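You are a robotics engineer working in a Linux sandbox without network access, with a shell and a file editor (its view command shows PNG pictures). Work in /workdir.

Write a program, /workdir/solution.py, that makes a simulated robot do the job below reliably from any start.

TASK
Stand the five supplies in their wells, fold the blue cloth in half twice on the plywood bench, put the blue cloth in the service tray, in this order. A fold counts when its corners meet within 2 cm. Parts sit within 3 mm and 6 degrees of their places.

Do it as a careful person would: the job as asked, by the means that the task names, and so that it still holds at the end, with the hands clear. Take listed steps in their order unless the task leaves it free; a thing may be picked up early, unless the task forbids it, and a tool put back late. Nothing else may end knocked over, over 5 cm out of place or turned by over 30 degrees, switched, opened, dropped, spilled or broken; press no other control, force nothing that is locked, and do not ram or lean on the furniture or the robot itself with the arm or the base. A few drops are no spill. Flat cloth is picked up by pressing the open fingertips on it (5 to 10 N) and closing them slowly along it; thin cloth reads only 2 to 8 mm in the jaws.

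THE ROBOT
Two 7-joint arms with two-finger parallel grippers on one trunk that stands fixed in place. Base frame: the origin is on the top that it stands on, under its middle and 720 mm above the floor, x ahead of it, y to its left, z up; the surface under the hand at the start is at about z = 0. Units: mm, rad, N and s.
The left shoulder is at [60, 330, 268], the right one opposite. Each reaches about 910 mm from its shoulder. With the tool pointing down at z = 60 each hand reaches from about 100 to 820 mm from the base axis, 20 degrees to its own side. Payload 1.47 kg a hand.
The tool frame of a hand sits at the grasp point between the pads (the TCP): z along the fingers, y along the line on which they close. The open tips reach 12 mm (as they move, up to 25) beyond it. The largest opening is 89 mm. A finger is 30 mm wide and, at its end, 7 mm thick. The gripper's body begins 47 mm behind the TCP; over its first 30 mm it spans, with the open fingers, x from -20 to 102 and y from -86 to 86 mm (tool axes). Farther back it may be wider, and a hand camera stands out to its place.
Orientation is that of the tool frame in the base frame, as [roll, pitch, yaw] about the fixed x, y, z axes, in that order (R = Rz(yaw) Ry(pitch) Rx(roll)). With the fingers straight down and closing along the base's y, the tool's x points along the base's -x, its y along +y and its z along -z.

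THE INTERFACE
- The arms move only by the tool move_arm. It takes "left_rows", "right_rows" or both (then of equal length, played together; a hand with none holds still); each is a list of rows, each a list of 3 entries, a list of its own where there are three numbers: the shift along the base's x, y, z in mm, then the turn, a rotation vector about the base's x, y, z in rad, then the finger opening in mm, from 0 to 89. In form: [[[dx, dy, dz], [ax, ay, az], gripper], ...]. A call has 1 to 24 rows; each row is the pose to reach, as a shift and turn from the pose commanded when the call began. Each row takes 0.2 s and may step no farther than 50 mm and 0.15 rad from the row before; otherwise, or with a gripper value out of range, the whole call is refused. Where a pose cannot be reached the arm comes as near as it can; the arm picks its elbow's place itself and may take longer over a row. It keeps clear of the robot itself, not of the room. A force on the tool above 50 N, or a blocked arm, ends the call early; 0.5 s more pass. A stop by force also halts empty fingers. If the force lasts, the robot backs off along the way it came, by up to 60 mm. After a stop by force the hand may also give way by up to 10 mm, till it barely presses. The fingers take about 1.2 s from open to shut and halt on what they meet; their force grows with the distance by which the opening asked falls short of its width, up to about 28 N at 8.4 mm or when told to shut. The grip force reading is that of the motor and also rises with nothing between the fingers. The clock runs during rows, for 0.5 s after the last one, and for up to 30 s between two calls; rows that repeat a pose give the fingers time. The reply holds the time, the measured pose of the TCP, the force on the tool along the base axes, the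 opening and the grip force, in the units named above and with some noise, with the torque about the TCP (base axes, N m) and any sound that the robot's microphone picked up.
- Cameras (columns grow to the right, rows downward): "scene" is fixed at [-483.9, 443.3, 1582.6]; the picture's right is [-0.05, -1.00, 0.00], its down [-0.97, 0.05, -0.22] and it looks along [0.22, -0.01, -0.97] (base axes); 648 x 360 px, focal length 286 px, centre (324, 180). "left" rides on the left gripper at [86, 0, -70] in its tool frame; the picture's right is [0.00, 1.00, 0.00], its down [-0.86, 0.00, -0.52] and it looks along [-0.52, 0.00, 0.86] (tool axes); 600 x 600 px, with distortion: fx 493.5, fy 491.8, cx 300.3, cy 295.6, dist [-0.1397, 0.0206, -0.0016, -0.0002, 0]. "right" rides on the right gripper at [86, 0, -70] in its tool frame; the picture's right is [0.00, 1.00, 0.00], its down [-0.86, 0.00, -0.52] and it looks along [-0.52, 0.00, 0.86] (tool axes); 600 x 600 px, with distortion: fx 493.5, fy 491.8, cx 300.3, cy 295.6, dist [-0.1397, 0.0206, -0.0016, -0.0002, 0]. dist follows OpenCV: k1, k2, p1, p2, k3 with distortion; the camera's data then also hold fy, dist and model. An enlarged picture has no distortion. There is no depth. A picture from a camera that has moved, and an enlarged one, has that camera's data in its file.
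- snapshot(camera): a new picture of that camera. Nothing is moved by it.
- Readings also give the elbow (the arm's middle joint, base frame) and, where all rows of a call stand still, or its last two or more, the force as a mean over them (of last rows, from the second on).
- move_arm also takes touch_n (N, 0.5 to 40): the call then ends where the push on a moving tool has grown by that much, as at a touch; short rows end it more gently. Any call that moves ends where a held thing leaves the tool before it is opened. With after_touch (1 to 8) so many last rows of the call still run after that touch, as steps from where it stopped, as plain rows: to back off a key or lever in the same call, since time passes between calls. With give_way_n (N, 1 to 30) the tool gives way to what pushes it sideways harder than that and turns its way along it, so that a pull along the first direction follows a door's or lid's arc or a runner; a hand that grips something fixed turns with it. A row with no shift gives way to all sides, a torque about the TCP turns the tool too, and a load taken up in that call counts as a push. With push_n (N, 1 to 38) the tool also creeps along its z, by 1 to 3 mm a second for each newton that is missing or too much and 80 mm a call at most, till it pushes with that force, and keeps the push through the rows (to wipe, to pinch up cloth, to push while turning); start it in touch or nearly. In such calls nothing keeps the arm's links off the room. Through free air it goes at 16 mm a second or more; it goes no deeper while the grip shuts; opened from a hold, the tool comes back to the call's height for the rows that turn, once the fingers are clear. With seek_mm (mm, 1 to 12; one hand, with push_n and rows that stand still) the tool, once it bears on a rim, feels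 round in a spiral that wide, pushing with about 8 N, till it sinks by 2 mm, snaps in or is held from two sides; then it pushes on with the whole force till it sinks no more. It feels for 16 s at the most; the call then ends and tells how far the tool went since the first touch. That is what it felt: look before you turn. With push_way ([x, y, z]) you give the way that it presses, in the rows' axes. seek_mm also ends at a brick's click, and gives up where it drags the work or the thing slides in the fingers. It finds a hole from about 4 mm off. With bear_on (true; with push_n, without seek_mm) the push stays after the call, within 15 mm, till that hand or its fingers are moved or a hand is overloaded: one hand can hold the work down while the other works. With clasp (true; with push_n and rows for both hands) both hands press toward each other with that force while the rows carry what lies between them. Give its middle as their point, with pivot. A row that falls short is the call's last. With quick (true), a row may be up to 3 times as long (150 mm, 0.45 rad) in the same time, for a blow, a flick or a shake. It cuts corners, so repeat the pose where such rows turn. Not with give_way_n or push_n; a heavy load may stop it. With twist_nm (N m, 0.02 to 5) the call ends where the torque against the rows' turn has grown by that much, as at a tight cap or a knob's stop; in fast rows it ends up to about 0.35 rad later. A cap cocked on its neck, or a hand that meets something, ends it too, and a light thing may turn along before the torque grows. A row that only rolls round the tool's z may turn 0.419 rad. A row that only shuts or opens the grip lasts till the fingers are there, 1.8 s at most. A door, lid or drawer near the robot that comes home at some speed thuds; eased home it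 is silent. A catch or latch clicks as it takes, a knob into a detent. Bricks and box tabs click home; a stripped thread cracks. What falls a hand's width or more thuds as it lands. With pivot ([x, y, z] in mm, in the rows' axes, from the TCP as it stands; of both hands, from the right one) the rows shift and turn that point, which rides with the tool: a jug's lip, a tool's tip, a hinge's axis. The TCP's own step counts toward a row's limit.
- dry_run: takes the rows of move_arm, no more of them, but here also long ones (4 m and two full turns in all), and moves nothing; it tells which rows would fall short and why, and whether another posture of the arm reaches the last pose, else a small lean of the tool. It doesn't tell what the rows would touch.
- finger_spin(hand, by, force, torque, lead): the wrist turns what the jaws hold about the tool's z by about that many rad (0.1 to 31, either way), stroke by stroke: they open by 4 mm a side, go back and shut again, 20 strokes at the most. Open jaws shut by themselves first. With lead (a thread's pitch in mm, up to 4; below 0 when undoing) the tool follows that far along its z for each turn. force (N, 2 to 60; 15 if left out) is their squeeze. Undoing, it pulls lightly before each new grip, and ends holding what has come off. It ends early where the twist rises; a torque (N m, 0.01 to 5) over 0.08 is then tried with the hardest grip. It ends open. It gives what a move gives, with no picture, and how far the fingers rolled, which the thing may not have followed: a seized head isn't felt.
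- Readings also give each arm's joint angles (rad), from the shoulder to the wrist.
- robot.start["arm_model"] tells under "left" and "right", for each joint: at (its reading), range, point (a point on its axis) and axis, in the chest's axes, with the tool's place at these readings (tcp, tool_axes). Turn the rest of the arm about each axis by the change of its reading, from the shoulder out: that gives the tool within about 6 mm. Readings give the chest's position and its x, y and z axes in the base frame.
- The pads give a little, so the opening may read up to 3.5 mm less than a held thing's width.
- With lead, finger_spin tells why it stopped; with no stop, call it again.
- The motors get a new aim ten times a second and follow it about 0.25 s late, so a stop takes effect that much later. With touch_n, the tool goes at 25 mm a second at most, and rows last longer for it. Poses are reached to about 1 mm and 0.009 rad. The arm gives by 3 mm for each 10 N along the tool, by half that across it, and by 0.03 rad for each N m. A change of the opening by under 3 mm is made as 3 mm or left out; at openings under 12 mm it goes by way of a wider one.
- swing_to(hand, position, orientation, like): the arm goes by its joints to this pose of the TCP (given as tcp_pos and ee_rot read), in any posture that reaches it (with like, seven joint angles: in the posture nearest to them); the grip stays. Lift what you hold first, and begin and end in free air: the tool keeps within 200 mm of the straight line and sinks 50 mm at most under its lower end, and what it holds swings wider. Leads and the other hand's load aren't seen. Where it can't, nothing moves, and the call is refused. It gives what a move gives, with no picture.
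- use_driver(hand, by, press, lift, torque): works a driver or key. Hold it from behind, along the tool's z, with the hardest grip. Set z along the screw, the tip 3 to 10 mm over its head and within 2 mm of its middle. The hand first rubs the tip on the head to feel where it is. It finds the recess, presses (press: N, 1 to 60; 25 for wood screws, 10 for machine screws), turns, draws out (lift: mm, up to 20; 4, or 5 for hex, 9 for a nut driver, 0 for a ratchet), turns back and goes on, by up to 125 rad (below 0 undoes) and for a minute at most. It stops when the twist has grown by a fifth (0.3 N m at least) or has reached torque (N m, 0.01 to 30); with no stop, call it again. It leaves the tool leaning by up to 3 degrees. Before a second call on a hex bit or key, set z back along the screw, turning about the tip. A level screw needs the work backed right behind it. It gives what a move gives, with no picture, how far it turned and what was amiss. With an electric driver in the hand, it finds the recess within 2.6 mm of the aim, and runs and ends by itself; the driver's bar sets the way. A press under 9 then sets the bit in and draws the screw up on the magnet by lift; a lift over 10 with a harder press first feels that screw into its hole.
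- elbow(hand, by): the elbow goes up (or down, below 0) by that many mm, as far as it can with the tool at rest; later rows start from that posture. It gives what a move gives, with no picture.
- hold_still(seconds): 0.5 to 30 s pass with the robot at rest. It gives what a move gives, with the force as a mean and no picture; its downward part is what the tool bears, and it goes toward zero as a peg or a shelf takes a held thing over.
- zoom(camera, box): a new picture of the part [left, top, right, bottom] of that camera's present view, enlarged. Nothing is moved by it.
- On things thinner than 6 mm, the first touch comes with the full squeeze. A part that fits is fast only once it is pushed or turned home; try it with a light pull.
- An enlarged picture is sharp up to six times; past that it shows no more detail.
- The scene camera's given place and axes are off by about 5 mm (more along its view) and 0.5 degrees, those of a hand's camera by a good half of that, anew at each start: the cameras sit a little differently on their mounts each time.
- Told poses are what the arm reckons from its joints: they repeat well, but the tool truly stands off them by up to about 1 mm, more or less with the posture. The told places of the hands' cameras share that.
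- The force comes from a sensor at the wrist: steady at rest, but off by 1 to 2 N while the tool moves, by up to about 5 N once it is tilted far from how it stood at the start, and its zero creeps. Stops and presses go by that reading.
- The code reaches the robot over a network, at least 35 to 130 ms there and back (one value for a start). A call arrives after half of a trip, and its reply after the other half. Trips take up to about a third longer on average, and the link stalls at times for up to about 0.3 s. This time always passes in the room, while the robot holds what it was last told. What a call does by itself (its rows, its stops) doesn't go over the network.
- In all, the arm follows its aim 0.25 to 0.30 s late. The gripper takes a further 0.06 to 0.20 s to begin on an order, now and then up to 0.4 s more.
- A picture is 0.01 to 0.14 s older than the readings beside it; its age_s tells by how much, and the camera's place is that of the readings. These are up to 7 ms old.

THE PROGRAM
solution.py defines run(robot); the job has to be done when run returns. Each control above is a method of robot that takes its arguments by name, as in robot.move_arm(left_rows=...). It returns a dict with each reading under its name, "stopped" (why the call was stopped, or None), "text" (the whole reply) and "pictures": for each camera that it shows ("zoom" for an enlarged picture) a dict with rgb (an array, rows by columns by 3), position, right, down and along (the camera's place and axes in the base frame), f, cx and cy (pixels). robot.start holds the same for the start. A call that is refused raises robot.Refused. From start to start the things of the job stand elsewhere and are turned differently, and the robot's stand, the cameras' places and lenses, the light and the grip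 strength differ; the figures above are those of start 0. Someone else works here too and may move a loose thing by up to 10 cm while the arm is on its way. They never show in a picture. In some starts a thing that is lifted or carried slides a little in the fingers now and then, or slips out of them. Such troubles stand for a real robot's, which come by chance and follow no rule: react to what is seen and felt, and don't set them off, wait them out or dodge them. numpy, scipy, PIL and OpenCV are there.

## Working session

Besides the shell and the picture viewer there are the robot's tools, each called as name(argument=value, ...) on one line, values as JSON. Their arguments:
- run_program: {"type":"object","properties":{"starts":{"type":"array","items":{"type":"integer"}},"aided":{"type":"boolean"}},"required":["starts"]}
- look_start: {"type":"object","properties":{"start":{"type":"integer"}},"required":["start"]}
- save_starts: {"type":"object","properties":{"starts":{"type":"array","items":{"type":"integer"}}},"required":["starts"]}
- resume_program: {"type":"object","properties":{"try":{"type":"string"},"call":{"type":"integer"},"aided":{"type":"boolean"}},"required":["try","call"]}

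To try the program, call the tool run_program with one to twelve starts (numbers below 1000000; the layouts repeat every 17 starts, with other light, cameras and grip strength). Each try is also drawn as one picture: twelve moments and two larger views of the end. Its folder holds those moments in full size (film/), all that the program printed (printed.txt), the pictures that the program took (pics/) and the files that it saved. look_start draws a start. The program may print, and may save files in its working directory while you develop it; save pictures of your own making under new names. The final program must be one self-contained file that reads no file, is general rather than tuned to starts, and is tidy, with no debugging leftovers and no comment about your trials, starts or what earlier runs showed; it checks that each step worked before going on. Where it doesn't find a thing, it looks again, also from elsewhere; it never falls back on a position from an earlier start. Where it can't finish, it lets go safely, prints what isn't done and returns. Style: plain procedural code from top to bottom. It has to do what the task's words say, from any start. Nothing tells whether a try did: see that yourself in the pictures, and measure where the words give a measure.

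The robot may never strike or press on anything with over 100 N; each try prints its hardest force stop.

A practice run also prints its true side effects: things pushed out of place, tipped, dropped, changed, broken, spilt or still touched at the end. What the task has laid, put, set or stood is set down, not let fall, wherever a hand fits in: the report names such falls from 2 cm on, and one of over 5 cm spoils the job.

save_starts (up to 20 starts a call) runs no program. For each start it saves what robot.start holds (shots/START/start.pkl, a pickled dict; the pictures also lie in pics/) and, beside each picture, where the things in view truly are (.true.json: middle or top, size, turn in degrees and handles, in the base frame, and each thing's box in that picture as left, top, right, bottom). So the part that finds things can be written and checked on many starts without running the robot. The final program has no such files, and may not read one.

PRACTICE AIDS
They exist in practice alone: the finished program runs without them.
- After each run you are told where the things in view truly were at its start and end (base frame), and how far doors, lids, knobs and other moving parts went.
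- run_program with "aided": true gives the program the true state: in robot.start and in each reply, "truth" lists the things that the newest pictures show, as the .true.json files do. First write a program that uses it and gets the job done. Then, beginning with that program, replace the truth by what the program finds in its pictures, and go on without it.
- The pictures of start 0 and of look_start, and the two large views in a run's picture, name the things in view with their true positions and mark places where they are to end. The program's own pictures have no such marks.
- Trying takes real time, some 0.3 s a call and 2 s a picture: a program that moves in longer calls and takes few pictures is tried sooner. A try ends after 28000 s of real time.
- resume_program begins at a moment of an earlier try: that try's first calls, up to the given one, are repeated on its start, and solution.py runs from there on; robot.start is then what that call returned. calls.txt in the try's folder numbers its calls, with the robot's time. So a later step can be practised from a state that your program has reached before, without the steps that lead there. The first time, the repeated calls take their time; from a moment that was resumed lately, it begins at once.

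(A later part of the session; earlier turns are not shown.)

```bash
cd /workdir && cat src/2_tray.py src/4_supplies.py
```

```text
# ---------------------------------------------------------------- the tray and its wells

# Diameter, height, diameter of the cap, colours of body and cap, and the well's place along the row.
SUPPLIES = {
    'contact spray can': (38, 100, 35.4, 'red', 'red', 94.5),
    'flux bottle': (32, 70, 17.4, 'yellow', 'dark', 44.5),
    'solder tube': (24, 70, 22.0, 'green', 'dark', 0.5),
    'glue tube': (20, 60, 18.4, 'orange', 'dark', -39.5),
    'paste jar': (44, 48, 40.6, 'cream', 'dark', -91.5)}
WELL_AT = np.array([supply[5] for supply in SUPPLIES.values()])
RIM_RADIUS = np.array([supply[0] / 2 + 4.8 for supply in SUPPLIES.values()])
RIM_Z, FLOOR_Z, WALL_Z, MAT_Z = 24, 4, 30, 12
TRAY_HALF, COMPARTMENT_HALF = np.array([122, 156]), 117


def rim_scores(top):
    """For each well, how much the surroundings of each pixel look like its bright rim."""
    bright = np.log(cv2.GaussianBlur(top.max(2), (0, 0), 0.7) + 20)
    ridges = cv2.morphologyEx(bright, cv2.MORPH_TOPHAT, disc(9)).clip(0, 0.3)
    r = np.hypot(*np.mgrid[-34:35, -34:35])
    scores = []
    for radius in RIM_RADIUS - 1.8:
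        on, off = abs(r - radius) < 1.6, abs(abs(r - radius) - 4.5) < 1.5
        scores.append(cv2.filter2D(ridges, -1, on / on.sum() - off / off.sum()))
    return scores


def rough_wells(picture, low, high):
    """The centres of the row of wells to a millimetre or two, or None."""
    scores = rim_scores(top_view(picture, low, high, RIM_Z))
    ends = []
    for score in (scores[0], scores[-1]):
        rows, columns = np.nonzero((score == cv2.dilate(score, disc(9))) & (score > 0.02))
        ends.append(np.column_stack([columns, rows])[np.argsort(-score[rows, columns])[:60]])
    scores = [cv2.dilate(score, disc(5)) for score in scores]
    shares = (WELL_AT[:, None] - WELL_AT[0]) / (WELL_AT[-1] - WELL_AT[0])
    rows = [a + (b - a) * shares for a in ends[0] for b in ends[1] if abs(size(b - a) - np.ptp(WELL_AT)) < 9]
    totals = [sum(score[round(y), round(x)] for score, (x, y) in zip(scores, row)) for row in rows]
    note('   row score', max(totals, default=0))  #DBG
    return rows[np.argmax(totals)] + low if rows and max(totals) > 0.5 else None


def rim_centre(picture, centre, radius):
    """The centre of a well from the outer edge of its rim, or None where too little of that is seen."""
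    rays = way(np.arange(0, 360, 6) * DEG).T
    for reach in (2.6, 1.6):
        steps = np.arange(-reach, reach + 0.01, 0.1)
        inner, outer = [colours_at(picture, np.dstack([centre + rays[:, None] * (radius + steps + d)[:, None],
                                                       np.full((len(rays), len(steps)), RIM_Z)])) for d in (-0.6, 0.6)]
        contrast = cv2.GaussianBlur(np.linalg.norm(outer - inner, axis=2), (7, 1), 0)
        edge = steps[contrast.argmax(1)]
        fit = least_squares(lambda x: np.r_[rays @ x[:2] + x[2] - edge, x[2]], np.zeros(3), loss='cauchy', f_scale=0.2)
        centre = centre + fit.x[:2]
    return centre if np.mean((abs(fit.fun[:-1]) < 0.4) & (contrast.max(1) > 12)) > 0.7 else None


def wells_in(picture, low, high):
    """The centres of the wells that a picture shows well, by their number."""
    rough = rough_wells(picture, low, high)
    centres = [] if rough is None else [rim_centre(picture, *well) for well in zip(rough, RIM_RADIUS)]
    return {k: centre for k, centre in enumerate(centres) if centre is not None}


def row_of(place):
    """The centres of the wells for a place [u, v, turn] of the row."""
    return place[:2] + np.outer(WELL_AT, way(place[2]))


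def place_of(wells):
    """The place of the row that fits the centres of two or more wells."""
    numbers, centres = list(wells), np.array(list(wells.values()))
    along = unit((WELL_AT[numbers] - WELL_AT[numbers].mean()) @ centres)
    return np.array([*(centres.mean(0) - along * WELL_AT[numbers].mean()), heading(along)])


def set_row(place):
    S['row'], S['tray'] = place, place[:2] + across(way(place[2])) * 122 - way(place[2]) * 2


def find_tray():
    """Looks for the wells and sets the bench frame by their row; gives the picture that showed them."""
    for at in ((240, -40), (330, -220), (380, 60), (200, 150)):
        outward = heading(np.subtract(at, shoulder('left')))
        travel('left', camera_pose('left', np.array([*at, 560.]), [*at, 0], outward + 210 * DEG))
        picture = take_picture('left')
        wells = wells_in(picture, np.subtract(at, 420), np.add(at, 420))
        if len(wells) >= 3:
            place = place_of(wells)
            S['frame'] = Rot.from_euler('z', place[2]).as_matrix()
            set_row(np.array([*(place[:2] @ S['frame'][:2, :2]), 0]))
            picture = in_frame(picture, S['frame'])
            S['grey'] = np.median(top_view(picture, S['tray'] - [90, 50], S['tray'] + [90, 120], FLOOR_Z), (0, 1))
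            return picture
    return None


def camera_error(pictures):
    """The error of a camera's told place, and the row's place, from views of the wells from several sides."""
    seen = [(picture, k, project(picture, [*centre, RIM_Z])) for picture in pictures
            for k, centre in wells_in(picture, np.round(S['row'][:2]) - 170, np.round(S['row'][:2]) + 170).items()]

    def misfit(x):
        wells = np.column_stack([row_of(x[6:]), np.full(5, RIM_Z)])
        errors = [(project(corrected(picture, x[:6]), wells[k]) - pixel) * size(picture['position'] - wells[k]) / picture['f']
                  for picture, k, pixel in seen]
        return np.r_[np.ravel(errors) / 0.8, x[:3] / 2.5, x[3:6] / 0.004]
    fit = least_squares(misfit, np.r_[np.zeros(6), S['row']], x_scale='jac', loss='soft_l1', f_scale=2)
    note('   camera', len(seen), np.round(fit.x[:3], 1).tolist(), np.round(fit.x[3:6] / DEG, 2).tolist(), np.round(fit.x[6:] * [1, 1, 1 / DEG], 2).tolist(), round(np.std(fit.fun[:-6]) * 0.8, 2))  #DBG
    return fit.x[:6], fit.x[6:], len(seen)


def calibrate(hand, views, pictures=()):
    """Finds how a hand's camera truly sits; each view is the camera's offset from the row, its height and a yaw."""
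    pictures, middle = list(pictures), S['row'][:2]
    for u, v, z, yaw in views:
        travel(hand, camera_pose(hand, np.array([*(middle + [u, v]), z]), [*middle, RIM_Z], yaw * DEG))
        pictures.append(take_picture(hand))
        keep('cal', picture=pictures[-1], hand=hand, pose=pose(hand))  #DBG
    S['camera error'][hand], place, count = camera_error(pictures)
    if hand == 'left':
        set_row(place)
    return count >= 8


# ---------------------------------------------------------------- handling the supplies (left hand)

def top_of(name, place):
    return place[2] + half_height(name, place)


def well_of(name):
    return row_of(S['row'])[list(SUPPLIES).index(name)]


def is_in_well(name, place):
    return size(place[3:]) < 0.12 and size(place[:3] - standing(name, well_of(name))[:3]) < 6


def compartment():
    return S['tray'] + across(way(S['row'][2])) * 34


def squared(axis):
    """The nearest upright or level direction."""
    return UP if axis[2] > np.cos(np.pi / 4) else unit(axis * [1, 1, 0])


def grasp_pose(name, place, yaw, lean, along=0):
    """Open fingers round the top of a standing supply, or round a lying one at a distance from its middle."""
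    diameter, height = SUPPLIES[name][:2]
    foot, axis = foot_and_axis(name, place)
    level = height - min(height - 35, 21) if stands(place) else height * 0.45 + along
    R = turning(squared(axis), axis) @ axes([0, 0, 0, *lean, yaw])
    p = backed_off(pose_with('left', foot + axis * level, R, diameter), tip_length(diameter) - 12)
    return shifted(p, up=max(0, place[2] - half_height(name, place) + 2.5 - tip_height(p)), grip=diameter + 18)


def clearance(p, others, load=()):
    """How far the fingers, the gripper's body and points of its load stay from the tray's walls and the other supplies."""
    fingers = [[x, side * (p[6] / 2 + y), z] for x in (-15, 0, 15) for side in (-1, 1) for y, z in ((0, 24), (7, 24), (11, 0), (20, -25))]
    body = [[x, y, -47] for x in (-37, 0, 37) for y in (-75, -50, -25, 0, 25, 50, 75)] + [[70, 0, -47], [102, 0, -47]]
    points = p[:3] + np.array([*fingers, *body, *load]) @ axes(p).T
    inside = abs(p[:2] - compartment()).max() < COMPARTMENT_HALF
    aside = COMPARTMENT_HALF - abs(points[:, :2] - compartment()).max(1) if inside else (abs(points[:, :2] - S['tray']) - TRAY_HALF).max(1)
    gaps = [np.maximum(aside, points[:, 2] - np.where(inside | (points[:, 1] > S['row'][1] + 30), WALL_Z, RIM_Z))]
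    for name, place in others.items():
        foot, axis = foot_and_axis(name, place)
        level = (points - foot) @ axis
        out = np.linalg.norm(points - foot - np.outer(level, axis), axis=1) - SUPPLIES[name][0] / 2
        gaps.append(np.max([out, -level, level - SUPPLIES[name][1]], 0))
    return min(np.min(gaps), 18)


def choose_grasp(name, place, grips, others):
    """Brings the hand near a supply for the plainest grip (yaw, lean, distance from the middle) that is clear and in reach.

    Each further try at a supply favours another yaw and strays more from the plainest grip."""
    tries = S['tries'][name]
    favoured = heading(place[:2] - shoulder('left')) + np.pi + (0, -0.8, 0.8, -1.4, 1.4)[tries % 5]
    poses = [grasp_pose(name, place, *grip) for grip in grips]
    gaps = [clearance(p, others) for p in poses]
    costs = [abs(p[5] - favoured) + 3 * size(p[3:5]) + max(grip[2] / 40, -grip[2] / 15) - min(gap, 12) / 3 + np.random.rand() * tries / 3
             for p, grip, gap in zip(poses, grips, gaps)]
    for k in np.argsort(costs)[:150]:
        if gaps[k] < -3 or 'no clear posture' in rehearse('left', [poses[k]]):
            continue
        approach = [backed_off(poses[k], distance) for distance in (100, 100, 75, 48, *range(44, -5, -4))]
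        if swing('left', raised(approach[0], 200)) and reachable('left', approach) and move({'left': approach[:2]}):
            return grips[k]
    return None


def holds(name):
    return -5 < opening('left') - SUPPLIES[name][0] < 3


def release(name):
    p = shifted(pose('left'), grip=min(SUPPLIES[name][0] + 14, 89))
    move({'left': [p]})
    move({'left': [backed_off(p, 45), raised(backed_off(p, 60), 150)]}, step=30)


def pick_up(name, place, grips, others):
    """Takes hold of a supply, and takes note of how it sits in the fingers."""
    grip = choose_grasp(name, place, grips, others)
    seen = None if grip is None else look_closely(name, place)
    if seen is None:
        return False
    turn = 0 if stands(place) else heading(seen[3:]) - heading(place[3:])
    p = grasp_pose(name, seen, grip[0] + turn, size(grip[1]) * way(heading(grip[1]) + turn), grip[2])
    move({'left': [backed_off(p, 48)]})
    move({'left': [backed_off(p, 12), p]}, step=5, touch_n=5)
    reached, (foot, axis) = pose('left'), foot_and_axis(name, seen)
    S['foot'], S['axis'] = (foot - reached[:3]) @ axes(reached), axis @ axes(reached)
    if size(reached[:3] - p[:3]) < 9:
        move({'left': [shifted(reached, grip=SUPPLIES[name][0] - 12)]})
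        if holds(name):
            return True
    release(name)
    return False


def held_axis():
    return axes(pose('left')) @ S['axis']


def held_pose(foot, axis, turn=0):
    """The pose that tips the held supply's axis into a direction, turns it about the vertical and has its bottom at a place."""
    R = Rot.from_euler('z', turn).as_matrix() @ turning(held_axis(), axis) @ axes(pose('left'))
    return pose_with('left', foot - R @ S['foot'], R)


def lower(by, force=4):
    """Lowers the left hand till it touches something; False if the arm can't go that way."""
    move({'left': [shifted(pose('left'), up=-by)]}, step=2.5, touch_n=force)
    return 'short by' not in S['reply']['text']


def set_down(name):
    """Lowers the held supply till it rests, moving toward the tray's middle if the arm can't; then lets go."""
    for _ in range(3):
        p = pose('left')
        if not holds(name) or lower(p[2] + axes(p)[2] @ S['foot'] + 2):
            break
        p = shifted(pose('left'), up=15)
        move({'left': [p, shifted(p, unit(compartment() - p[:2]) * 40)]})
    release(name)


def carry(name, goal, others, onward=()):
    """Carries the held supply, no higher than its way needs, to a pose from which the onward ones are in reach."""
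    (diameter, height), start = SUPPLIES[name][:2], pose('left')
    rim = np.column_stack([way(np.arange(8) * np.pi / 4).T * diameter / 2, np.zeros(8)]) @ turning(UP, S['axis']).T
    load = np.vstack([S['foot'] + S['axis'] * level + rim for level in np.linspace(0, height, 5)])

    def path(lift):
        high = shifted(start, up=lift)
        return [high, shifted(high, (goal[:2] - start[:2]) * 0.3), raised(goal, high[2]), goal]

    def room(lift):
        return min(clearance(p, others, load) for a, b in zip(path(lift), path(lift)[1:3]) for p in np.linspace(a, b, 16))
    high, *rest = path(max(range(30, 160, 10), key=lambda lift: room(lift) - lift / 25))
    move({'left': [shifted(start, up=12), high]}, step=25)
    if holds(name) and not reachable('left', [*np.linspace(rest[0], rest[1], 12), goal, *onward]):
        move({'left': [shifted(high, up=50)]}, step=25)
        if not holds(name) or not swing('left', raised(goal, high[2] + 50)):
            return False
        rest = [goal]
    return holds(name) and move({'left': rest}, step=25) and holds(name)


def free_lane(others):
    """The place in the compartment where a lying supply has the most room to be taken at a slant."""
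    def room(spot):
        lane = np.linspace(spot - V * 50, spot + V * 130, 10)
        return min([np.linalg.norm(lane - place[:2], axis=1).min() for place in others.values() if place[1] > S['row'][1] + 20] + [90])
    return max((compartment() + [u, -30] for u in (0, -50, 50)), key=room)


def roll_aside(name, place, others):
    """Rolls a lying supply a little away from what it lies against, by three light strokes of the shut fingers."""
    def room(side):
        return clearance(grasp_pose(name, place + [*side * 27, 0, 0, 0], heading(place[3:]), (0, 0)), others) + side @ unit(compartment() - place[:2])
    side = max((across(unit(place[3:])) * sign for sign in (1, -1)), key=room)
    for yaw in heading(place[3:]) + np.array([0, np.pi]):
        above = make_pose('left', (*(place[:2] - side * 3), top_of(name, place) + tip_length(0) + 8), yaw, grip=0)
        if move({'left': [shifted(pose('left'), grip=0)]}) and swing('left', raised(above, 200)) and reachable('left', [above]):
            for stroke in range(3):
                move({'left': [shifted(above, side * 9 * stroke)] * 2})
                lower(16, 1.5)
                p = pose('left')
                move({'left': [p, p, p, shifted(p, side * 18)]}, step=3, push_n=4)
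                move({'left': [shifted(pose('left'), up=12)]})
            move({'left': [raised(pose('left'), 150)]})
            break
    return None


def lay_in_tray(name, place, others):
    """Moves a lying supply to the compartment, its cap toward the front; gives the place where it was left, or None."""
    (diameter, height), along = SUPPLIES[name][:2], unit(place[3:])
    grips = [(heading(along) + turn, (along * a + across(along) * b) * DEG, s)
             for turn in (0, np.pi) for a in (0, -15, 15, -30, 30) for b in (0, -14, 14) for s in np.array([0, 0.2, -0.2, -0.33]) * height]
    if max(clearance(grasp_pose(name, place, *grip), others) for grip in grips) < -1 or S['tries'][name] % 6 == 5:
        return roll_aside(name, place, others)
    if not pick_up(name, place, grips, others):
        return None
    spot, axis = free_lane(others), squared(held_axis())
    for direction in (V, unit(axis[:2])):
        goal = held_pose((*(spot - direction * height / 2), FLOOR_Z + diameter / 2 + 16), axis, heading(direction) - heading(axis))
        if 'no clear posture' not in rehearse('left', [raised(goal, 130)]):
            break
    carried = carry(name, goal, others)
    set_down(name)
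    return lying(name, spot, direction) if carried else None


def slanted_grip(place):
    return heading(place[3:]), unit(place[3:]) * -54 * DEG, 0


def can_be_stood_up(name, place, others):
    return (np.all(abs(place[:2] - compartment() + V * 30) < [70, 30]) and size(place[3:] - V * np.pi / 2) < 0.6
            and clearance(grasp_pose(name, place, *slanted_grip(place)), others) > 2)


def stand_up(name, place, others):
    """Takes a supply that lies in the compartment at a slant and tips it upright; gives the place where it was left, or None."""
    if not pick_up(name, place, [slanted_grip(place)], others):
        return None
    spot = np.array([place[0], compartment()[1] + 55])
    path = [shifted(pose('left'), up=45), held_pose((*spot, 60), UP), held_pose((*spot, FLOOR_Z + 16), UP)]
    carried = move({'left': path}, step=30) and holds(name)
    set_down(name)
    return standing(name, spot) if carried else None


def well_grip(name):
    """The yaw and slant that keep the hand off the right arm's pedestal at a well, and that well within reach."""
    well = well_of(name)
    if size(well - shoulder('right')) < 205:
        return 212 * DEG, 8 * DEG
    return np.pi, -size(leaning('left', (*well, SUPPLIES[name][1] + 40), [0, 0, 12], np.pi, U)[3:5])


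def put_in_well(name, place, others):
    """Takes a standing supply and lowers it into its well; gives the place where it was left, or None."""
    well, (yaw, slant) = well_of(name), well_grip(name)
    if not pick_up(name, place, [(angle, way(angle) * slant, 0) for angle in np.arange(0, 360, 12) * DEG], others):
        return None
    hover = held_pose((*well, RIM_Z + 14), UP, yaw - pose('left')[5])
    seat, before = shifted(hover, up=FLOOR_Z - RIM_Z - 14), shifted(hover, V * 65, 10)
    if not carry(name, before, others, [hover, seat]):
        set_down(name)
        return None
    if move({'left': [hover, hover]}, step=5, touch_n=6) and lower(hover[2] - seat[2] + 4, 6):
        gap = pose('left')[2] - seat[2]
        note('   gap', round(gap, 1))  #DBG
        if gap > 5 and holds(name):
            move({'left': [pose('left')] * 3}, push_n=10, seek_mm=6, push_way=[0, 0, -1])
            note('   gap after seek', round(pose('left')[2] - seat[2], 1))  #DBG
        if pose('left')[2] - seat[2] < max(7, gap - 14) or not holds(name):
            release(name)
            return standing(name, well)
    spot, p = free_lane(others) + V * 50, raised(pose('left'), hover[2] + 15)
    move({'left': [p]})
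    move({'left': [shifted(p, spot - p[:2])]}, step=30)
    set_down(name)
    return None


def check_wells(names):
    """Looks at the row of wells and takes note of where it is now; gives those of the names that stand in their wells."""
    middle = S['row'][:2]
    travel('left', camera_pose('left', np.array([*(middle + V * 130), 290]), [*middle, RIM_Z], 270 * DEG))
    picture = take_picture('left')
    keep('wells', picture=picture, grey=S['grey'])  #DBG
    centres = wells_in(picture, np.round(middle) - 230, np.round(middle) + 230)
    if len(centres) > 1:
        set_row(place_of(centres))
    picture, stages = with_tones(picture), [(2.5, 5)] * 2 + [(1.2, 3)] * 2 + [(0.4, 1.3)] * 3
    fits = {name: refine([picture], name, [standing(name, well_of(name))], stages) for name in names}
    note('   wells', list(centres), S['row'] * [1, 1, 1 / DEG], [(name[:4], round(size(place[:2] - well_of(name)), 1), round(score, 2)) for name, (place, score) in fits.items()])  #DBG
    return [name for name, (place, score) in fits.items() if score > 0.42 and is_in_well(name, place)]


def urgency(name, place):
    """Standing supplies go first, the tallest before the others; then those that lie in the tray."""
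    return top_of(name, place) + 100 * stands(place) + 50 * np.all(abs(place[:2] - S['tray']) < TRAY_HALF)


def stand_supplies():
    """Brings every supply to its well; gives the names of those that aren't there."""
    done, places, surveys, S['tries'] = [], {}, 0, dict.fromkeys(SUPPLIES, 0)
    for _ in range(80):
        if len(done) == len(SUPPLIES) or surveys > 20:
            break
        waiting = [name for name in places if name not in done]
        if not waiting:
            places = {name: standing(name, well_of(name)) for name in done}
            places.update(survey([name for name in SUPPLIES if name not in done], surveys))
            done = [name for name in places if is_in_well(name, places[name])]
            surveys += 1
            continue
        name = max(waiting, key=lambda n: urgency(n, places[n]) - 200 * (S['tries'][n] // 3))
        place = places.pop(name)
        note('== ', name, place, round(S['reply']['time']))  #DBG
        step = put_in_well if stands(place) else stand_up if can_be_stood_up(name, place, places) else lay_in_tray
        place = step(name, place, places)
        S['tries'][name] += place is None or step is lay_in_tray
        if place is None:
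            places = {}
        elif is_in_well(name, place):
            seen = check_wells(done + [name])
            places = {**places, name: place} if len(seen) > len(done) else {}
            done = seen
        else:
            places[name] = place
    return [name for name in SUPPLIES if name not in done]
```

```bash
cd /workdir && sed -n '/^def begin/,$p' runs/024_start15/solution.py; echo ------; sed -n '/^def begin/,$p' runs/023_start15/solution.py; echo -----; sed -n '/^def begin/,$p' runs/026_start15/solution.py
```

```text
def begin(robot):
    S.update(robot=robot,r=robot.start,truth=robot.start.get('truth'),frame=Rot.from_euler('z',D(-45)).as_matrix(),
      grip={h:(89. if robot.start[h+'_gripper_width']>85 else 0. if robot.start[h+'_gripper_width']<10 else robot.start[h+'_gripper_width']) for h in HANDS})
CAM_AT=np.array([86,0,-70.]); CAM_TILT=D(31.15)
def eye(h,cam,target,yaw,grip=None):
    a=unit(np.array(target,float)-cam); d=np.array([*way(yaw),0]); d=unit(d-a*(d@a)); r=np.cross(d,a)
    c,s=np.cos(CAM_TILT),np.sin(CAM_TILT)
    R=np.array([r,d,a]).T@np.array([[0,1,0],[-c,0,-s],[-s,0,c]])
    p=from_matrix(np.array(cam,float)-R@CAM_AT,R)
    return P(h,p[:2],p[2],p[5],p[3:5],grip)
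def project(pic,pts):
    d=np.asarray(pts,float)-pic['position']; z=d@pic['along']
    z=np.where(z>1,z,np.nan); x=d@pic['right']/z; y=d@pic['down']/z
    k1,k2,p1,p2,k3=pic.get('dist',np.zeros(5)); r2=x*x+y*y
    s=np.where(r2<1.3,1+r2*(k1+r2*(k2+r2*k3)),np.nan)
    return np.stack([pic['cx']+pic['f']*(x*s+2*p1*x*y+p2*(r2+2*x*x)),pic['cy']+pic.get('fy',pic['f'])*(y*s+p1*(r2+2*y*y)+2*p2*x*y)],-1)
def wrist_dist(h,p):
    z=matrix(p)[:,2]; d=p[:3]-247*z-np.array([*shoulder(h),268])
    return size(d-76*unit(d-z*(d@z)))
def tip_pose(h,xy,height,yaw,along=None,least=0,grip=None,far=625):
    "fingertips over xy with their lowest edge at height; least lean that reaches"
    along=unit(np.asarray(xy)-shoulder(h)) if along is None else unit(along)
    for a in D(np.arange(least,80,2.5)):
        w=P(h,np.asarray(xy)-along*(24.5*np.sin(a)-min(10,a*60)*np.cos(a)),height+24.5*np.cos(a)+10*np.sin(a),yaw,along*a,grip)
        if wrist_dist(h,w)<far: break
    return w

SG={'left':1,'right':-1}
def tip_reach(w): return np.interp(w,[40,50,60,70,80,89],[24.5,22.6,21,18.5,15.5,12])
def lowest(p):
    "height of the lowest fingertip corner"
    R=matrix(p); return p[2]+R[2,2]*tip_reach(p[6])-10*abs(R[2,0])-(p[6]/2+5)*abs(R[2,1])
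def hold(h,at,yaw,along=None,least=0,grip=None,far=628,grasp=None):
    "pose that has the tool's point grasp at the given place, with the least lean that reaches"
    grasp=S['grasp'][h] if grasp is None else grasp
    along=unit(np.asarray(at)[:2]-shoulder(h)) if along is None else unit(along)
    for a in D(np.arange(least,88,2.)):
        p=P(h,at,at[2],yaw,along*a,grip); p[:3]-=matrix(p)@grasp
        p[2]+=max(0,2-lowest(p))
        if wrist_dist(h,p)<far: break
    return p
def pinch_pose(h,q,yaw,along,least,grip):
    p=tip_pose(h,q,0,yaw,along,least,grip,630); p[2]-=lowest(p); return p
def pinch(ws,qs,n=7):
    move({h:[shifted(w,dz=8)] for h,w in ws.items()},step=20)
    m=int(max(w[6] for w in ws.values())//6)
    now={h:pose(h) for h in ws}
    move({h:[shifted(w,(0.05*k,0),0,g) for k,g in enumerate([w[6]]*3+list(np.linspace(w[6],6,m)[1:])+[0,0])] for h,w in now.items()},push_n=n)
    for h in ws:
        p=pose(h); S['grasp'][h]=matrix(p).T@(np.array([*qs[h],lowest(p)])-p[:3])
    note('pinched',{h:(S['r'][h+'_gripper_width'],S['grasp'][h]) for h in ws})
def held(h):
    p=pose(h); return p[:3]+matrix(p)@S['grasp'][h]
def let_go(hs,d,wide=30):
    rows={}
    for h in hs:
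        w=pose(h); rows[h]=[]
        for g,by,dz in ((14,7,0),(22,11,0),(wide,wide/2,3),(wide,wide/2+4,15),(wide,wide/2+10,40),(wide,wide/2+20,80)):
            p=shifted(w,d*by,dz,g); p[2]+=max(0,2-lowest(p)); rows[h].append(p)
    move(rows)
def both(tag,pics=HANDS):
    snap('scene'); C=true_corners(tag)
    for h in pics: snap(h)
    return C
def park(): fast({'left':[P('left',(200,380),330,D(180),(D(20),0),40)]})
def look(tag,c=(700,200),z=450):
    park(); fast({'right':[eye('right',np.array([*c,z]),[*c,0],D(180),89)]}); snap('right'); return true_corners(tag)
def go(ps,**kw): return move({h:[p[h] for p in ps] for h in ps[0]},**kw)

def run(robot):
    begin(robot); S['grasp']={'left':np.array([-15.6,-1.1,21]),'right':np.array([-0.9,-0.2,24.5])}
    span=size((held('left')-held('right'))[:2])+2; note('span',span)
    def pair(L,th,z,least=32): return {'left':hold('left',(*L,z),th+np.pi,least=least),'right':hold('right',(*(L+way(th)*span),z),th+np.pi,-way(th),6)}
    E=np.array([560,300.]); n=way(D(90))
    go([pair(E-n*230,0,180)],step=35)
    go([pair(E-n*190,0,140),pair(E-n*70,0,58),pair(E,0,10)],step=35)
    both('down',[])
    let_go(HANDS,n)
    C=look('fold2',(640,220),350)
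    note('spread',max(size(a-b) for a in C for b in C))
    fast({'right':[eye('right',np.array([640,400,130.]),[640,300,0],D(270),89)]}); snap('right')
    fast({'right':[eye('right',np.array([840,230,130.]),[720,230,0],D(180),89)]}); snap('right')
------
def begin(robot):
    S.update(robot=robot,r=robot.start,truth=robot.start.get('truth'),frame=Rot.from_euler('z',D(-45)).as_matrix(),
      grip={h:(89. if robot.start[h+'_gripper_width']>85 else 0. if robot.start[h+'_gripper_width']<10 else robot.start[h+'_gripper_width']) for h in HANDS})
CAM_AT=np.array([86,0,-70.]); CAM_TILT=D(31.15)
def eye(h,cam,target,yaw,grip=None):
    a=unit(np.array(target,float)-cam); d=np.array([*way(yaw),0]); d=unit(d-a*(d@a)); r=np.cross(d,a)
    c,s=np.cos(CAM_TILT),np.sin(CAM_TILT)
    R=np.array([r,d,a]).T@np.array([[0,1,0],[-c,0,-s],[-s,0,c]])
    p=from_matrix(np.array(cam,float)-R@CAM_AT,R)
    return P(h,p[:2],p[2],p[5],p[3:5],grip)
def project(pic,pts):
    d=np.asarray(pts,float)-pic['position']; z=d@pic['along']
    z=np.where(z>1,z,np.nan); x=d@pic['right']/z; y=d@pic['down']/z
    k1,k2,p1,p2,k3=pic.get('dist',np.zeros(5)); r2=x*x+y*y
    s=np.where(r2<1.3,1+r2*(k1+r2*(k2+r2*k3)),np.nan)
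    return np.stack([pic['cx']+pic['f']*(x*s+2*p1*x*y+p2*(r2+2*x*x)),pic['cy']+pic.get('fy',pic['f'])*(y*s+p1*(r2+2*y*y)+2*p2*x*y)],-1)
def wrist_dist(h,p):
    z=matrix(p)[:,2]; d=p[:3]-247*z-np.array([*shoulder(h),268])
    return size(d-76*unit(d-z*(d@z)))
def tip_pose(h,xy,height,yaw,along=None,least=0,grip=None,far=625):
    "fingertips over xy with their lowest edge at height; least lean that reaches"
    along=unit(np.asarray(xy)-shoulder(h)) if along is None else unit(along)
    for a in D(np.arange(least,80,2.5)):
        w=P(h,np.asarray(xy)-along*(24.5*np.sin(a)-min(10,a*60)*np.cos(a)),height+24.5*np.cos(a)+10*np.sin(a),yaw,along*a,grip)
        if wrist_dist(h,w)<far: break
    return w

SG={'left':1,'right':-1}
def tip_reach(w): return np.interp(w,[40,50,60,70,80,89],[24.5,22.6,21,18.5,15.5,12])
def lowest(p):
    "height of the lowest fingertip corner"
    R=matrix(p); return p[2]+R[2,2]*tip_reach(p[6])-10*abs(R[2,0])-(p[6]/2+5)*abs(R[2,1])
def hold(h,at,yaw,along=None,least=0,grip=None,far=628,grasp=None):
    "pose that has the tool's point grasp at the given place, with the least lean that reaches"
    grasp=S['grasp'][h] if grasp is None else grasp
    along=unit(np.asarray(at)[:2]-shoulder(h)) if along is None else unit(along)
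    for a in D(np.arange(least,88,2.)):
        p=P(h,at,at[2],yaw,along*a,grip); p[:3]-=matrix(p)@grasp
        p[2]+=max(0,2-lowest(p))
        if wrist_dist(h,p)<far: break
    return p
def pinch_pose(h,q,yaw,along,least,grip):
    p=tip_pose(h,q,0,yaw,along,least,grip,630); p[2]-=lowest(p); return p
def pinch(ws,qs,n=7):
    move({h:[shifted(w,dz=8)] for h,w in ws.items()},step=20)
    m=int(max(w[6] for w in ws.values())//6)
    now={h:pose(h) for h in ws}
    move({h:[shifted(w,(0.05*k,0),0,g) for k,g in enumerate([w[6]]*3+list(np.linspace(w[6],6,m)[1:])+[0,0])] for h,w in now.items()},push_n=n)
    for h in ws:
        p=pose(h); S['grasp'][h]=matrix(p).T@(np.array([*qs[h],lowest(p)])-p[:3])
    note('pinched',{h:(S['r'][h+'_gripper_width'],S['grasp'][h]) for h in ws})
def held(h):
    p=pose(h); return p[:3]+matrix(p)@S['grasp'][h]
def let_go(hs,d,wide=30):
    rows={}
    for h in hs:
        w=pose(h); rows[h]=[]
        for g,by,dz in ((14,7,0),(22,11,0),(wide,wide/2,3),(wide,wide/2+4,15),(wide,wide/2+10,40),(wide,wide/2+20,80)):
            p=shifted(w,d*by,dz,g); p[2]+=max(0,2-lowest(p)); rows[h].append(p)
    move(rows)
def both(tag,pics=HANDS):
    snap('scene'); C=true_corners(tag)
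    for h in pics: snap(h)
    return C
def park(): fast({'left':[P('left',(200,380),330,D(180),(D(20),0),40)]})
def look(tag,c=(700,200),z=450):
    park(); fast({'right':[eye('right',np.array([*c,z]),[*c,0],D(180),89)]}); snap('right'); return true_corners(tag)
def go(ps,**kw): return move({h:[p[h] for p in ps] for h in ps[0]},**kw)

def run(robot):
    begin(robot); S['grasp']={}
    snap('scene'); C=true_corners('start')
    A=(C[0,:2]+C[3,:2])/2; B=C[2,:2]; e=unit(B-A); n2=across(e); M=(A+B)/2
    qs={'left':M-n2*(164-12),'right':M-n2*10}
    ws={'left':pinch_pose('left',qs['left'],heading(-n2),n2,30,44),'right':pinch_pose('right',qs['right'],heading(-n2),-n2,0,48)}
    swing('right',shifted(ws['right'],dz=150))
    fast({h:[shifted(w,dz=130)] for h,w in ws.items()})
    fast({h:[shifted(w,dz=50)] for h,w in ws.items()})
    pinch(ws,qs,5); 
    S['robot'].zoom(camera='right',box=[220,280,380,440])
    p={h:pose(h) for h in HANDS}
    for z in (10,25,45,70,100,130,170):
        go([{h:shifted(p[h],n2*SG[h]*2,z) for h in HANDS}],step=15)
        S['robot'].zoom(camera='right',box=[200,240,400,440]); snap('scene'); true_corners(z)
-----
def begin(robot):
    S.update(robot=robot,r=robot.start,truth=robot.start.get('truth'),frame=Rot.from_euler('z',D(-45)).as_matrix(),
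      grip={h:(89. if robot.start[h+'_gripper_width']>85 else 0. if robot.start[h+'_gripper_width']<10 else robot.start[h+'_gripper_width']) for h in HANDS})
CAM_AT=np.array([86,0,-70.]); CAM_TILT=D(31.15)
def eye(h,cam,target,yaw,grip=None):
    a=unit(np.array(target,float)-cam); d=np.array([*way(yaw),0]); d=unit(d-a*(d@a)); r=np.cross(d,a)
    c,s=np.cos(CAM_TILT),np.sin(CAM_TILT)
    R=np.array([r,d,a]).T@np.array([[0,1,0],[-c,0,-s],[-s,0,c]])
    p=from_matrix(np.array(cam,float)-R@CAM_AT,R)
    return P(h,p[:2],p[2],p[5],p[3:5],grip)
def project(pic,pts):
    d=np.asarray(pts,float)-pic['position']; z=d@pic['along']
    z=np.where(z>1,z,np.nan); x=d@pic['right']/z; y=d@pic['down']/z
    k1,k2,p1,p2,k3=pic.get('dist',np.zeros(5)); r2=x*x+y*y
    s=np.where(r2<1.3,1+r2*(k1+r2*(k2+r2*k3)),np.nan)
    return np.stack([pic['cx']+pic['f']*(x*s+2*p1*x*y+p2*(r2+2*x*x)),pic['cy']+pic.get('fy',pic['f'])*(y*s+p1*(r2+2*y*y)+2*p2*x*y)],-1)
def wrist_dist(h,p):
    z=matrix(p)[:,2]; d=p[:3]-247*z-np.array([*shoulder(h),268])
    return size(d-76*unit(d-z*(d@z)))
def tip_pose(h,xy,height,yaw,along=None,least=0,grip=None,far=625):
    "fingertips over xy with their lowest edge at height; least lean that reaches"
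    along=unit(np.asarray(xy)-shoulder(h)) if along is None else unit(along)
    for a in D(np.arange(least,80,2.5)):
        w=P(h,np.asarray(xy)-along*(24.5*np.sin(a)-min(10,a*60)*np.cos(a)),height+24.5*np.cos(a)+10*np.sin(a),yaw,along*a,grip)
        if wrist_dist(h,w)<far: break
    return w

SG={'left':1,'right':-1}
def tip_reach(w): return np.interp(w,[40,50,60,70,80,89],[24.5,22.6,21,18.5,15.5,12])
def lowest(p):
    "height of the lowest fingertip corner"
    R=matrix(p); return p[2]+R[2,2]*tip_reach(p[6])-10*abs(R[2,0])-(p[6]/2+5)*abs(R[2,1])
def hold(h,at,yaw,along=None,least=0,grip=None,far=628,grasp=None):
    "pose that has the tool's point grasp at the given place, with the least lean that reaches"
    grasp=S['grasp'][h] if grasp is None else grasp
    along=unit(np.asarray(at)[:2]-shoulder(h)) if along is None else unit(along)
    for a in D(np.arange(least,88,2.)):
        p=P(h,at,at[2],yaw,along*a,grip); p[:3]-=matrix(p)@grasp
        p[2]+=max(0,2-lowest(p))
        if wrist_dist(h,p)<far: break
    return p
def pinch_pose(h,q,yaw,along,least,grip):
    p=tip_pose(h,q,0,yaw,along,least,grip,630); p[2]-=lowest(p); return p
def pinch(ws,qs,n=7):
    move({h:[shifted(w,dz=8)] for h,w in ws.items()},step=20)
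    m=int(max(w[6] for w in ws.values())//6)
    now={h:pose(h) for h in ws}
    move({h:[shifted(w,(0.05*k,0),0,g) for k,g in enumerate([w[6]]*3+list(np.linspace(w[6],6,m)[1:])+[0,0])] for h,w in now.items()},push_n=n)
    for h in ws:
        p=pose(h); S['grasp'][h]=matrix(p).T@(np.array([*qs[h],lowest(p)])-p[:3])
    note('pinched',{h:(S['r'][h+'_gripper_width'],S['grasp'][h]) for h in ws})
def held(h):
    p=pose(h); return p[:3]+matrix(p)@S['grasp'][h]
def let_go(hs,d,wide=30):
    rows={}
    for h in hs:
        w=pose(h); rows[h]=[]
        for g,by,dz in ((14,7,0),(22,11,0),(wide,wide/2,3),(wide,wide/2+4,15),(wide,wide/2+10,40),(wide,wide/2+20,80)):
            p=shifted(w,d*by,dz,g); p[2]+=max(0,2-lowest(p)); rows[h].append(p)
    move(rows)
def both(tag,pics=HANDS):
    snap('scene'); C=true_corners(tag)
    for h in pics: snap(h)
    return C
def park(): fast({'left':[P('left',(200,380),330,D(180),(D(20),0),40)]})
def look(tag,c=(700,200),z=450):
    park(); fast({'right':[eye('right',np.array([*c,z]),[*c,0],D(180),89)]}); snap('right'); return true_corners(tag)
def go(ps,**kw): return move({h:[p[h] for p in ps] for h in ps[0]},**kw)
def scoop(ws,qs,n,force=5):
    "closes with the finger that stands against n kept still"
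    move({h:[shifted(w,dz=10)] for h,w in ws.items()},step=20)
    now={h:pose(h) for h in ws}; w0=max(w[6] for w in ws.values())
    gs=[w0]*3+list(np.linspace(w0,6,int(w0//4))[1:])+[0,0]
    move({h:[shifted(w,-n*(w0-max(g,6))/2+0.02*k,0,g) for k,g in enumerate(gs)] for h,w in now.items()},push_n=force)
    for h in ws:
        p=pose(h); S['grasp'][h]=matrix(p).T@(np.array([*(qs[h]-n*(w0-6)/2),lowest(p)])-p[:3])
    note('scooped',{h:(S['r'][h+'_gripper_width'],S['grasp'][h]) for h in ws})

def run(robot):
    begin(robot); S['grasp']={}; n=way(D(90)); W0=48; crest=312
    qs={'right':np.array([634,crest+4-W0/2])}
    ws={'right':pinch_pose('right',qs['right'],D(180),(-1,0),0,W0)}
    for w in ws.values(): w[3:5]-=n*D(3); w[:2]+=n*1.3
    fast({h:[shifted(w,dz=60)] for h,w in ws.items()})
    scoop(ws,qs,n); both('scooped',['right'])
    def one(L,z): return {'right':hold('right',(*L,z),np.pi)}
    L0=held('right')[:2]
    go([one(L0-n*d,z) for d,z in ((5,30),(40,100),(90,190))],step=30)
    fast({'left':[eye('left',np.array([450,330,200.]),[634,180,120],D(140),40)]})
    both('lifted')
    fast({'left':[P('left',(60,380),330,D(180),(0,0),40)]})
    E=np.array([320,262.])
    go([one(E-n*150,190)],step=45)
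    both('hang',[])
    go([one(E-n*150,150),one(E-n*125,110),one(E-n*50,45),one(E,15)],step=35)
    both('down',['right'])
    let_go(['right'],n,44)
    fast({'right':[eye('right',np.array([320,204,350.]),[320,204,0],D(180),89)]}); snap('right'); C=true_corners('tray')
    note('spread',max(size(a-b) for a in C for b in C))
```

View /workdir/start0/pics/000_scene.png

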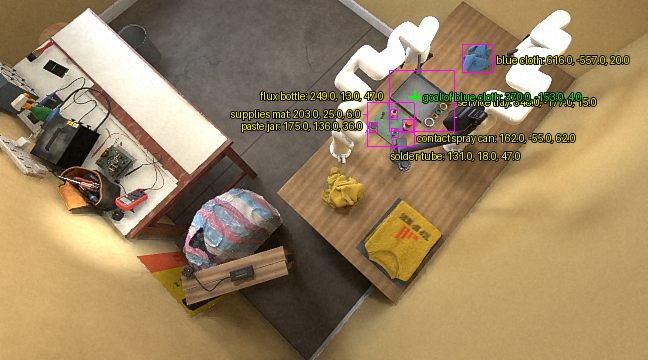

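```bash
cd /workdir && ls runs | tr '\n' ' ' ; ls dev dev/old; cat dev/seq.py dev/sh.sh dev/mont.py; ls runs/027_start2; grep -E "CLOTH|length|pick|span|edges" runs/027_start2/log.txt | cut -c1-200
```

```text
002_start8 003_start8 004_start8 005_start1 005_start14 005_start2 005_start8 006_start14 006_start2 006_start8 007_start0 007_start1 007_start15 007_start2 007_start3 007_start8 008_start0 008_start1 008_start12 008_start15 008_start2 008_start3 008_start4 008_start8 009_start15 010_start15 011_start15 012_start15 013_start15 014_start15 015_start15 016_start15 017_start15 018_start15 019_start15 020_start15 021_start15 022_start15 023_start15 024_start15 025_start15 026_start15 027_start0 027_start1 027_start12 027_start15 027_start2 027_start3 027_start4 027_start5 027_start6 027_start7 027_start8 027_start9 028_start0 028_start1 028_start11 028_start2 028_start3 028_start4 028_start5 028_start7 028_start8 029_start12 029_start14 029_start15 029_start16 030_start0 030_start1 030_start2 030_start4 030_start5 030_start8 031_start1 032_start1 032_start11 032_start12 032_start14 032_start16 032_start2 032_start7 032_start8 033_start11 033_start12 033_start7 034_start11 034_start12 034_start7 035_start12 035_start7 dev:
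crop.py
data.py
exp.py
exp_park.py
exp_roll.py
exp_supplies.py
exp_views.py
grid.py
kin.py
lib.py
mont.py
old
seq.py
sh.sh
t_survey.py

dev/old:
a_base1.py
b_fold1.py
exp.py
exp_carry.py
lib1.py
lib2.py
import sys,glob,cv2,numpy as np
# seq.py run starts... : rows of top views
run=sys.argv[1]; n=int(sys.argv[2]); rows=[]
sz=int(1560/n)
for s in sys.argv[3:]:
    s,_,k0=s.partition(':'); k0=int(k0 or 0)
    fs=sorted(glob.glob(f'/workdir/runs/{run}_start{s}/K*.png'))[k0:k0+n]; ims=[]
    for f in fs:
        im=cv2.imread(f); H,W=im.shape[:2]
        im=im[60:760,max(0,W-640):W-60]; im=cv2.resize(im,(sz,int(sz*700/580)),interpolation=cv2.INTER_AREA)
        cv2.putText(im,s+' '+f.split('/')[-1][1:-4],(2,12),0,0.4,(0,255,255),1); ims.append(im)
    ims+=[np.zeros((int(sz*700/580),sz,3),np.uint8)]*(n-len(ims)); rows.append(np.hstack(ims))
cv2.imwrite('/tmp/m.png',np.vstack(rows))
#!/bin/bash
sed 's/left hand would fall short//; s/(1 is at the shoulder)//; s/no clear posture reaches the last pose from here/NOCLEAR/; s/; the commanded.*//; s/the force on the tool changed by as much as was asked/touch/; s/ q\[.*//; s/out of reach, approached as far as the arm can//; s/np.float64//g; s/array//g' | cut -c1-${1:-140}
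import sys,glob
from PIL import Image,ImageDraw
def mont(files,out='/tmp/m.png',cols=3,sz=600):
    n=len(files); rows=(n+cols-1)//cols
    W=Image.new('RGB',(sz*min(cols,n),sz*rows))
    for i,f in enumerate(files):
        im=Image.open(f).convert('RGB'); s=sz/max(im.size); im=im.resize((int(im.width*s),int(im.height*s)),Image.LANCZOS)
        ImageDraw.Draw(im).text((3,3),'/'.join(f.split('/')[-3:]).replace('pics/','')[:40],fill=(255,255,0))
        W.paste(im,((i%cols)*sz,(i//cols)*sz))
    W.save(out)
if __name__=='__main__':
    mont(sys.argv[3:],cols=int(sys.argv[1]),sz=int(sys.argv[2]))
K01_heap.pkl
K01_heap.png
K02_long.pkl
K02_long.png
K03_long.pkl
K03_long.png
K04_long.pkl
K04_long.png
K05_wide.pkl
K05_wide.png
K06_wide.pkl
K06_wide.png
K07_wide.pkl
K07_wide.png
K08_spread.pkl
K08_spread.png
K09_strip.pkl
K09_strip.png
calls.txt
film
film.png
log.txt
pics
printed.txt
solution.py
   CLOTH heap 7 [[824, 34, 3], [764, 85, 1], [642, 72, 2], [752, -64, 1]] [79, 122, 175, 122, 186, 150] 0.19 68.0
   CLOTH long 42 [[684, -132, 4], [660, -44, 1], [737, 228, 7], [590, 134, 1]] [91, 282, 174, 282, 364, 191] 0.4 36.0
   length 357 (array([732., 229.]), array([-0.5, -0.9]), np.float32(0.27472526))
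   CLOTH long 58 [[687, -131, 1], [660, -44, 1], [736, 235, 2], [590, 136, 1]] [91, 289, 177, 284, 370, 193] 0.41 37.0
   length 361 (array([731., 235.]), array([-0.4, -0.9]), np.float32(0.26373625))
   CLOTH long 82 [[605, 259, 1], [744, 168, 18], [704, -67, 17], [535, 70, 1]] [166, 239, 218, 201, 341, 231] 0.43 37.0
   length 387 (array([604., 257.]), array([ 0.6, -0.8]), np.float32(0.28181496))
   pick (array([ 672., -107.]), array([0.6, 0.8]), np.float32(0.33853242)) True 332
   span 300 392 2.3 9.2
   CLOTH wide 136 [[522, 335, 1], [652, 76, 13], [912, 191, 40], [626, 89, 1]] [290, 286, 306, 267, 418, 31] 0.46 40.0
   pick (array([917., 194.]), array([-1. , -0.2]), np.float32(0.16129032)) False 388
   span 354 365 2.3 3.7
   CLOTH wide 165 [[520, 334, 1], [689, 90, 13], [915, 253, 13], [665, 102, 3]] [297, 278, 293, 273, 403, 29] 0.44 25.0
   pick (array([690.,  90.]), array([-0.,  1.]), np.float32(0.35980147)) True 270
   span 236 249 2.3 2.3
   CLOTH wide 201 [[524, 339, 1], [561, 51, 13], [882, 85, 1], [787, 291, 2]] [290, 323, 227, 267, 439, 329] 0.81 21.0
   edges [559.  50.] [876.  87.] [1.0, 1.0, 1.0]
   CLOTH spread 209 [[513, 363, 1], [561, 51, 13], [882, 85, 1], [786, 291, 2]] [316, 323, 227, 282, 463, 328] 0.83 21.0
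   edges [510. 329.] [827. 341.] [0.7, 0.0, 0.0]
   edges [561.  49.] [877.  88.] [1.01, 1.0, 1.0]
   CLOTH hang 240 [[665, 354, 33], [655, 326, 33], [782, 35, 29], [797, 69, 30]] [30, 317, 36, 315, 340, 294] 0.11 190.0
   CLOTH strip 254 [[613, 329, 1], [612, 291, 1], [750, 15, 9], [753, 39, 4]] [37, 309, 25, 322, 343, 289] 0.49 16.0
```

```bash
cd /workdir && for r in 008 016 017 018 023 024 026; do echo == $r; grep -E "CLOTH|spread|pinched|scooped" runs/${r}_start15/log.txt | cut -c1-190 | tail -6; done; python3 dev/seq.py 027 9 0 1 3 4 5 6
```

```text
== 008
== 016
== 017
== 018
pinched {'left': (2.3, array([-14.2,  -1.2,  23.6])), 'right': (2.3, array([-2.7,  0.7, 24.5]))}
   cloth pinched [[523.0, 327.0, 3.0], [842.0, 353.0, 8.0], [894.0, 66.0, 1.0], [561.0, 31.0, 4.0]] 0.9 16.0
== 023
pinched {'left': (3.0, array([-15.6,  -1.1,  21. ])), 'right': (8.4, array([-0.9, -0.2, 24.5]))}
== 024
spread 23.366642891095896
== 026
scooped {'right': (6.1, array([-0.5,  1.1, 24.8]))}
   cloth scooped [[720.0, 158.0, 1.0], [704.0, 156.0, 14.0], [714.0, 137.0, 1.0], [706.0, 144.0, 1.0]] 0.23 35.0
spread 31.30495168499704
```

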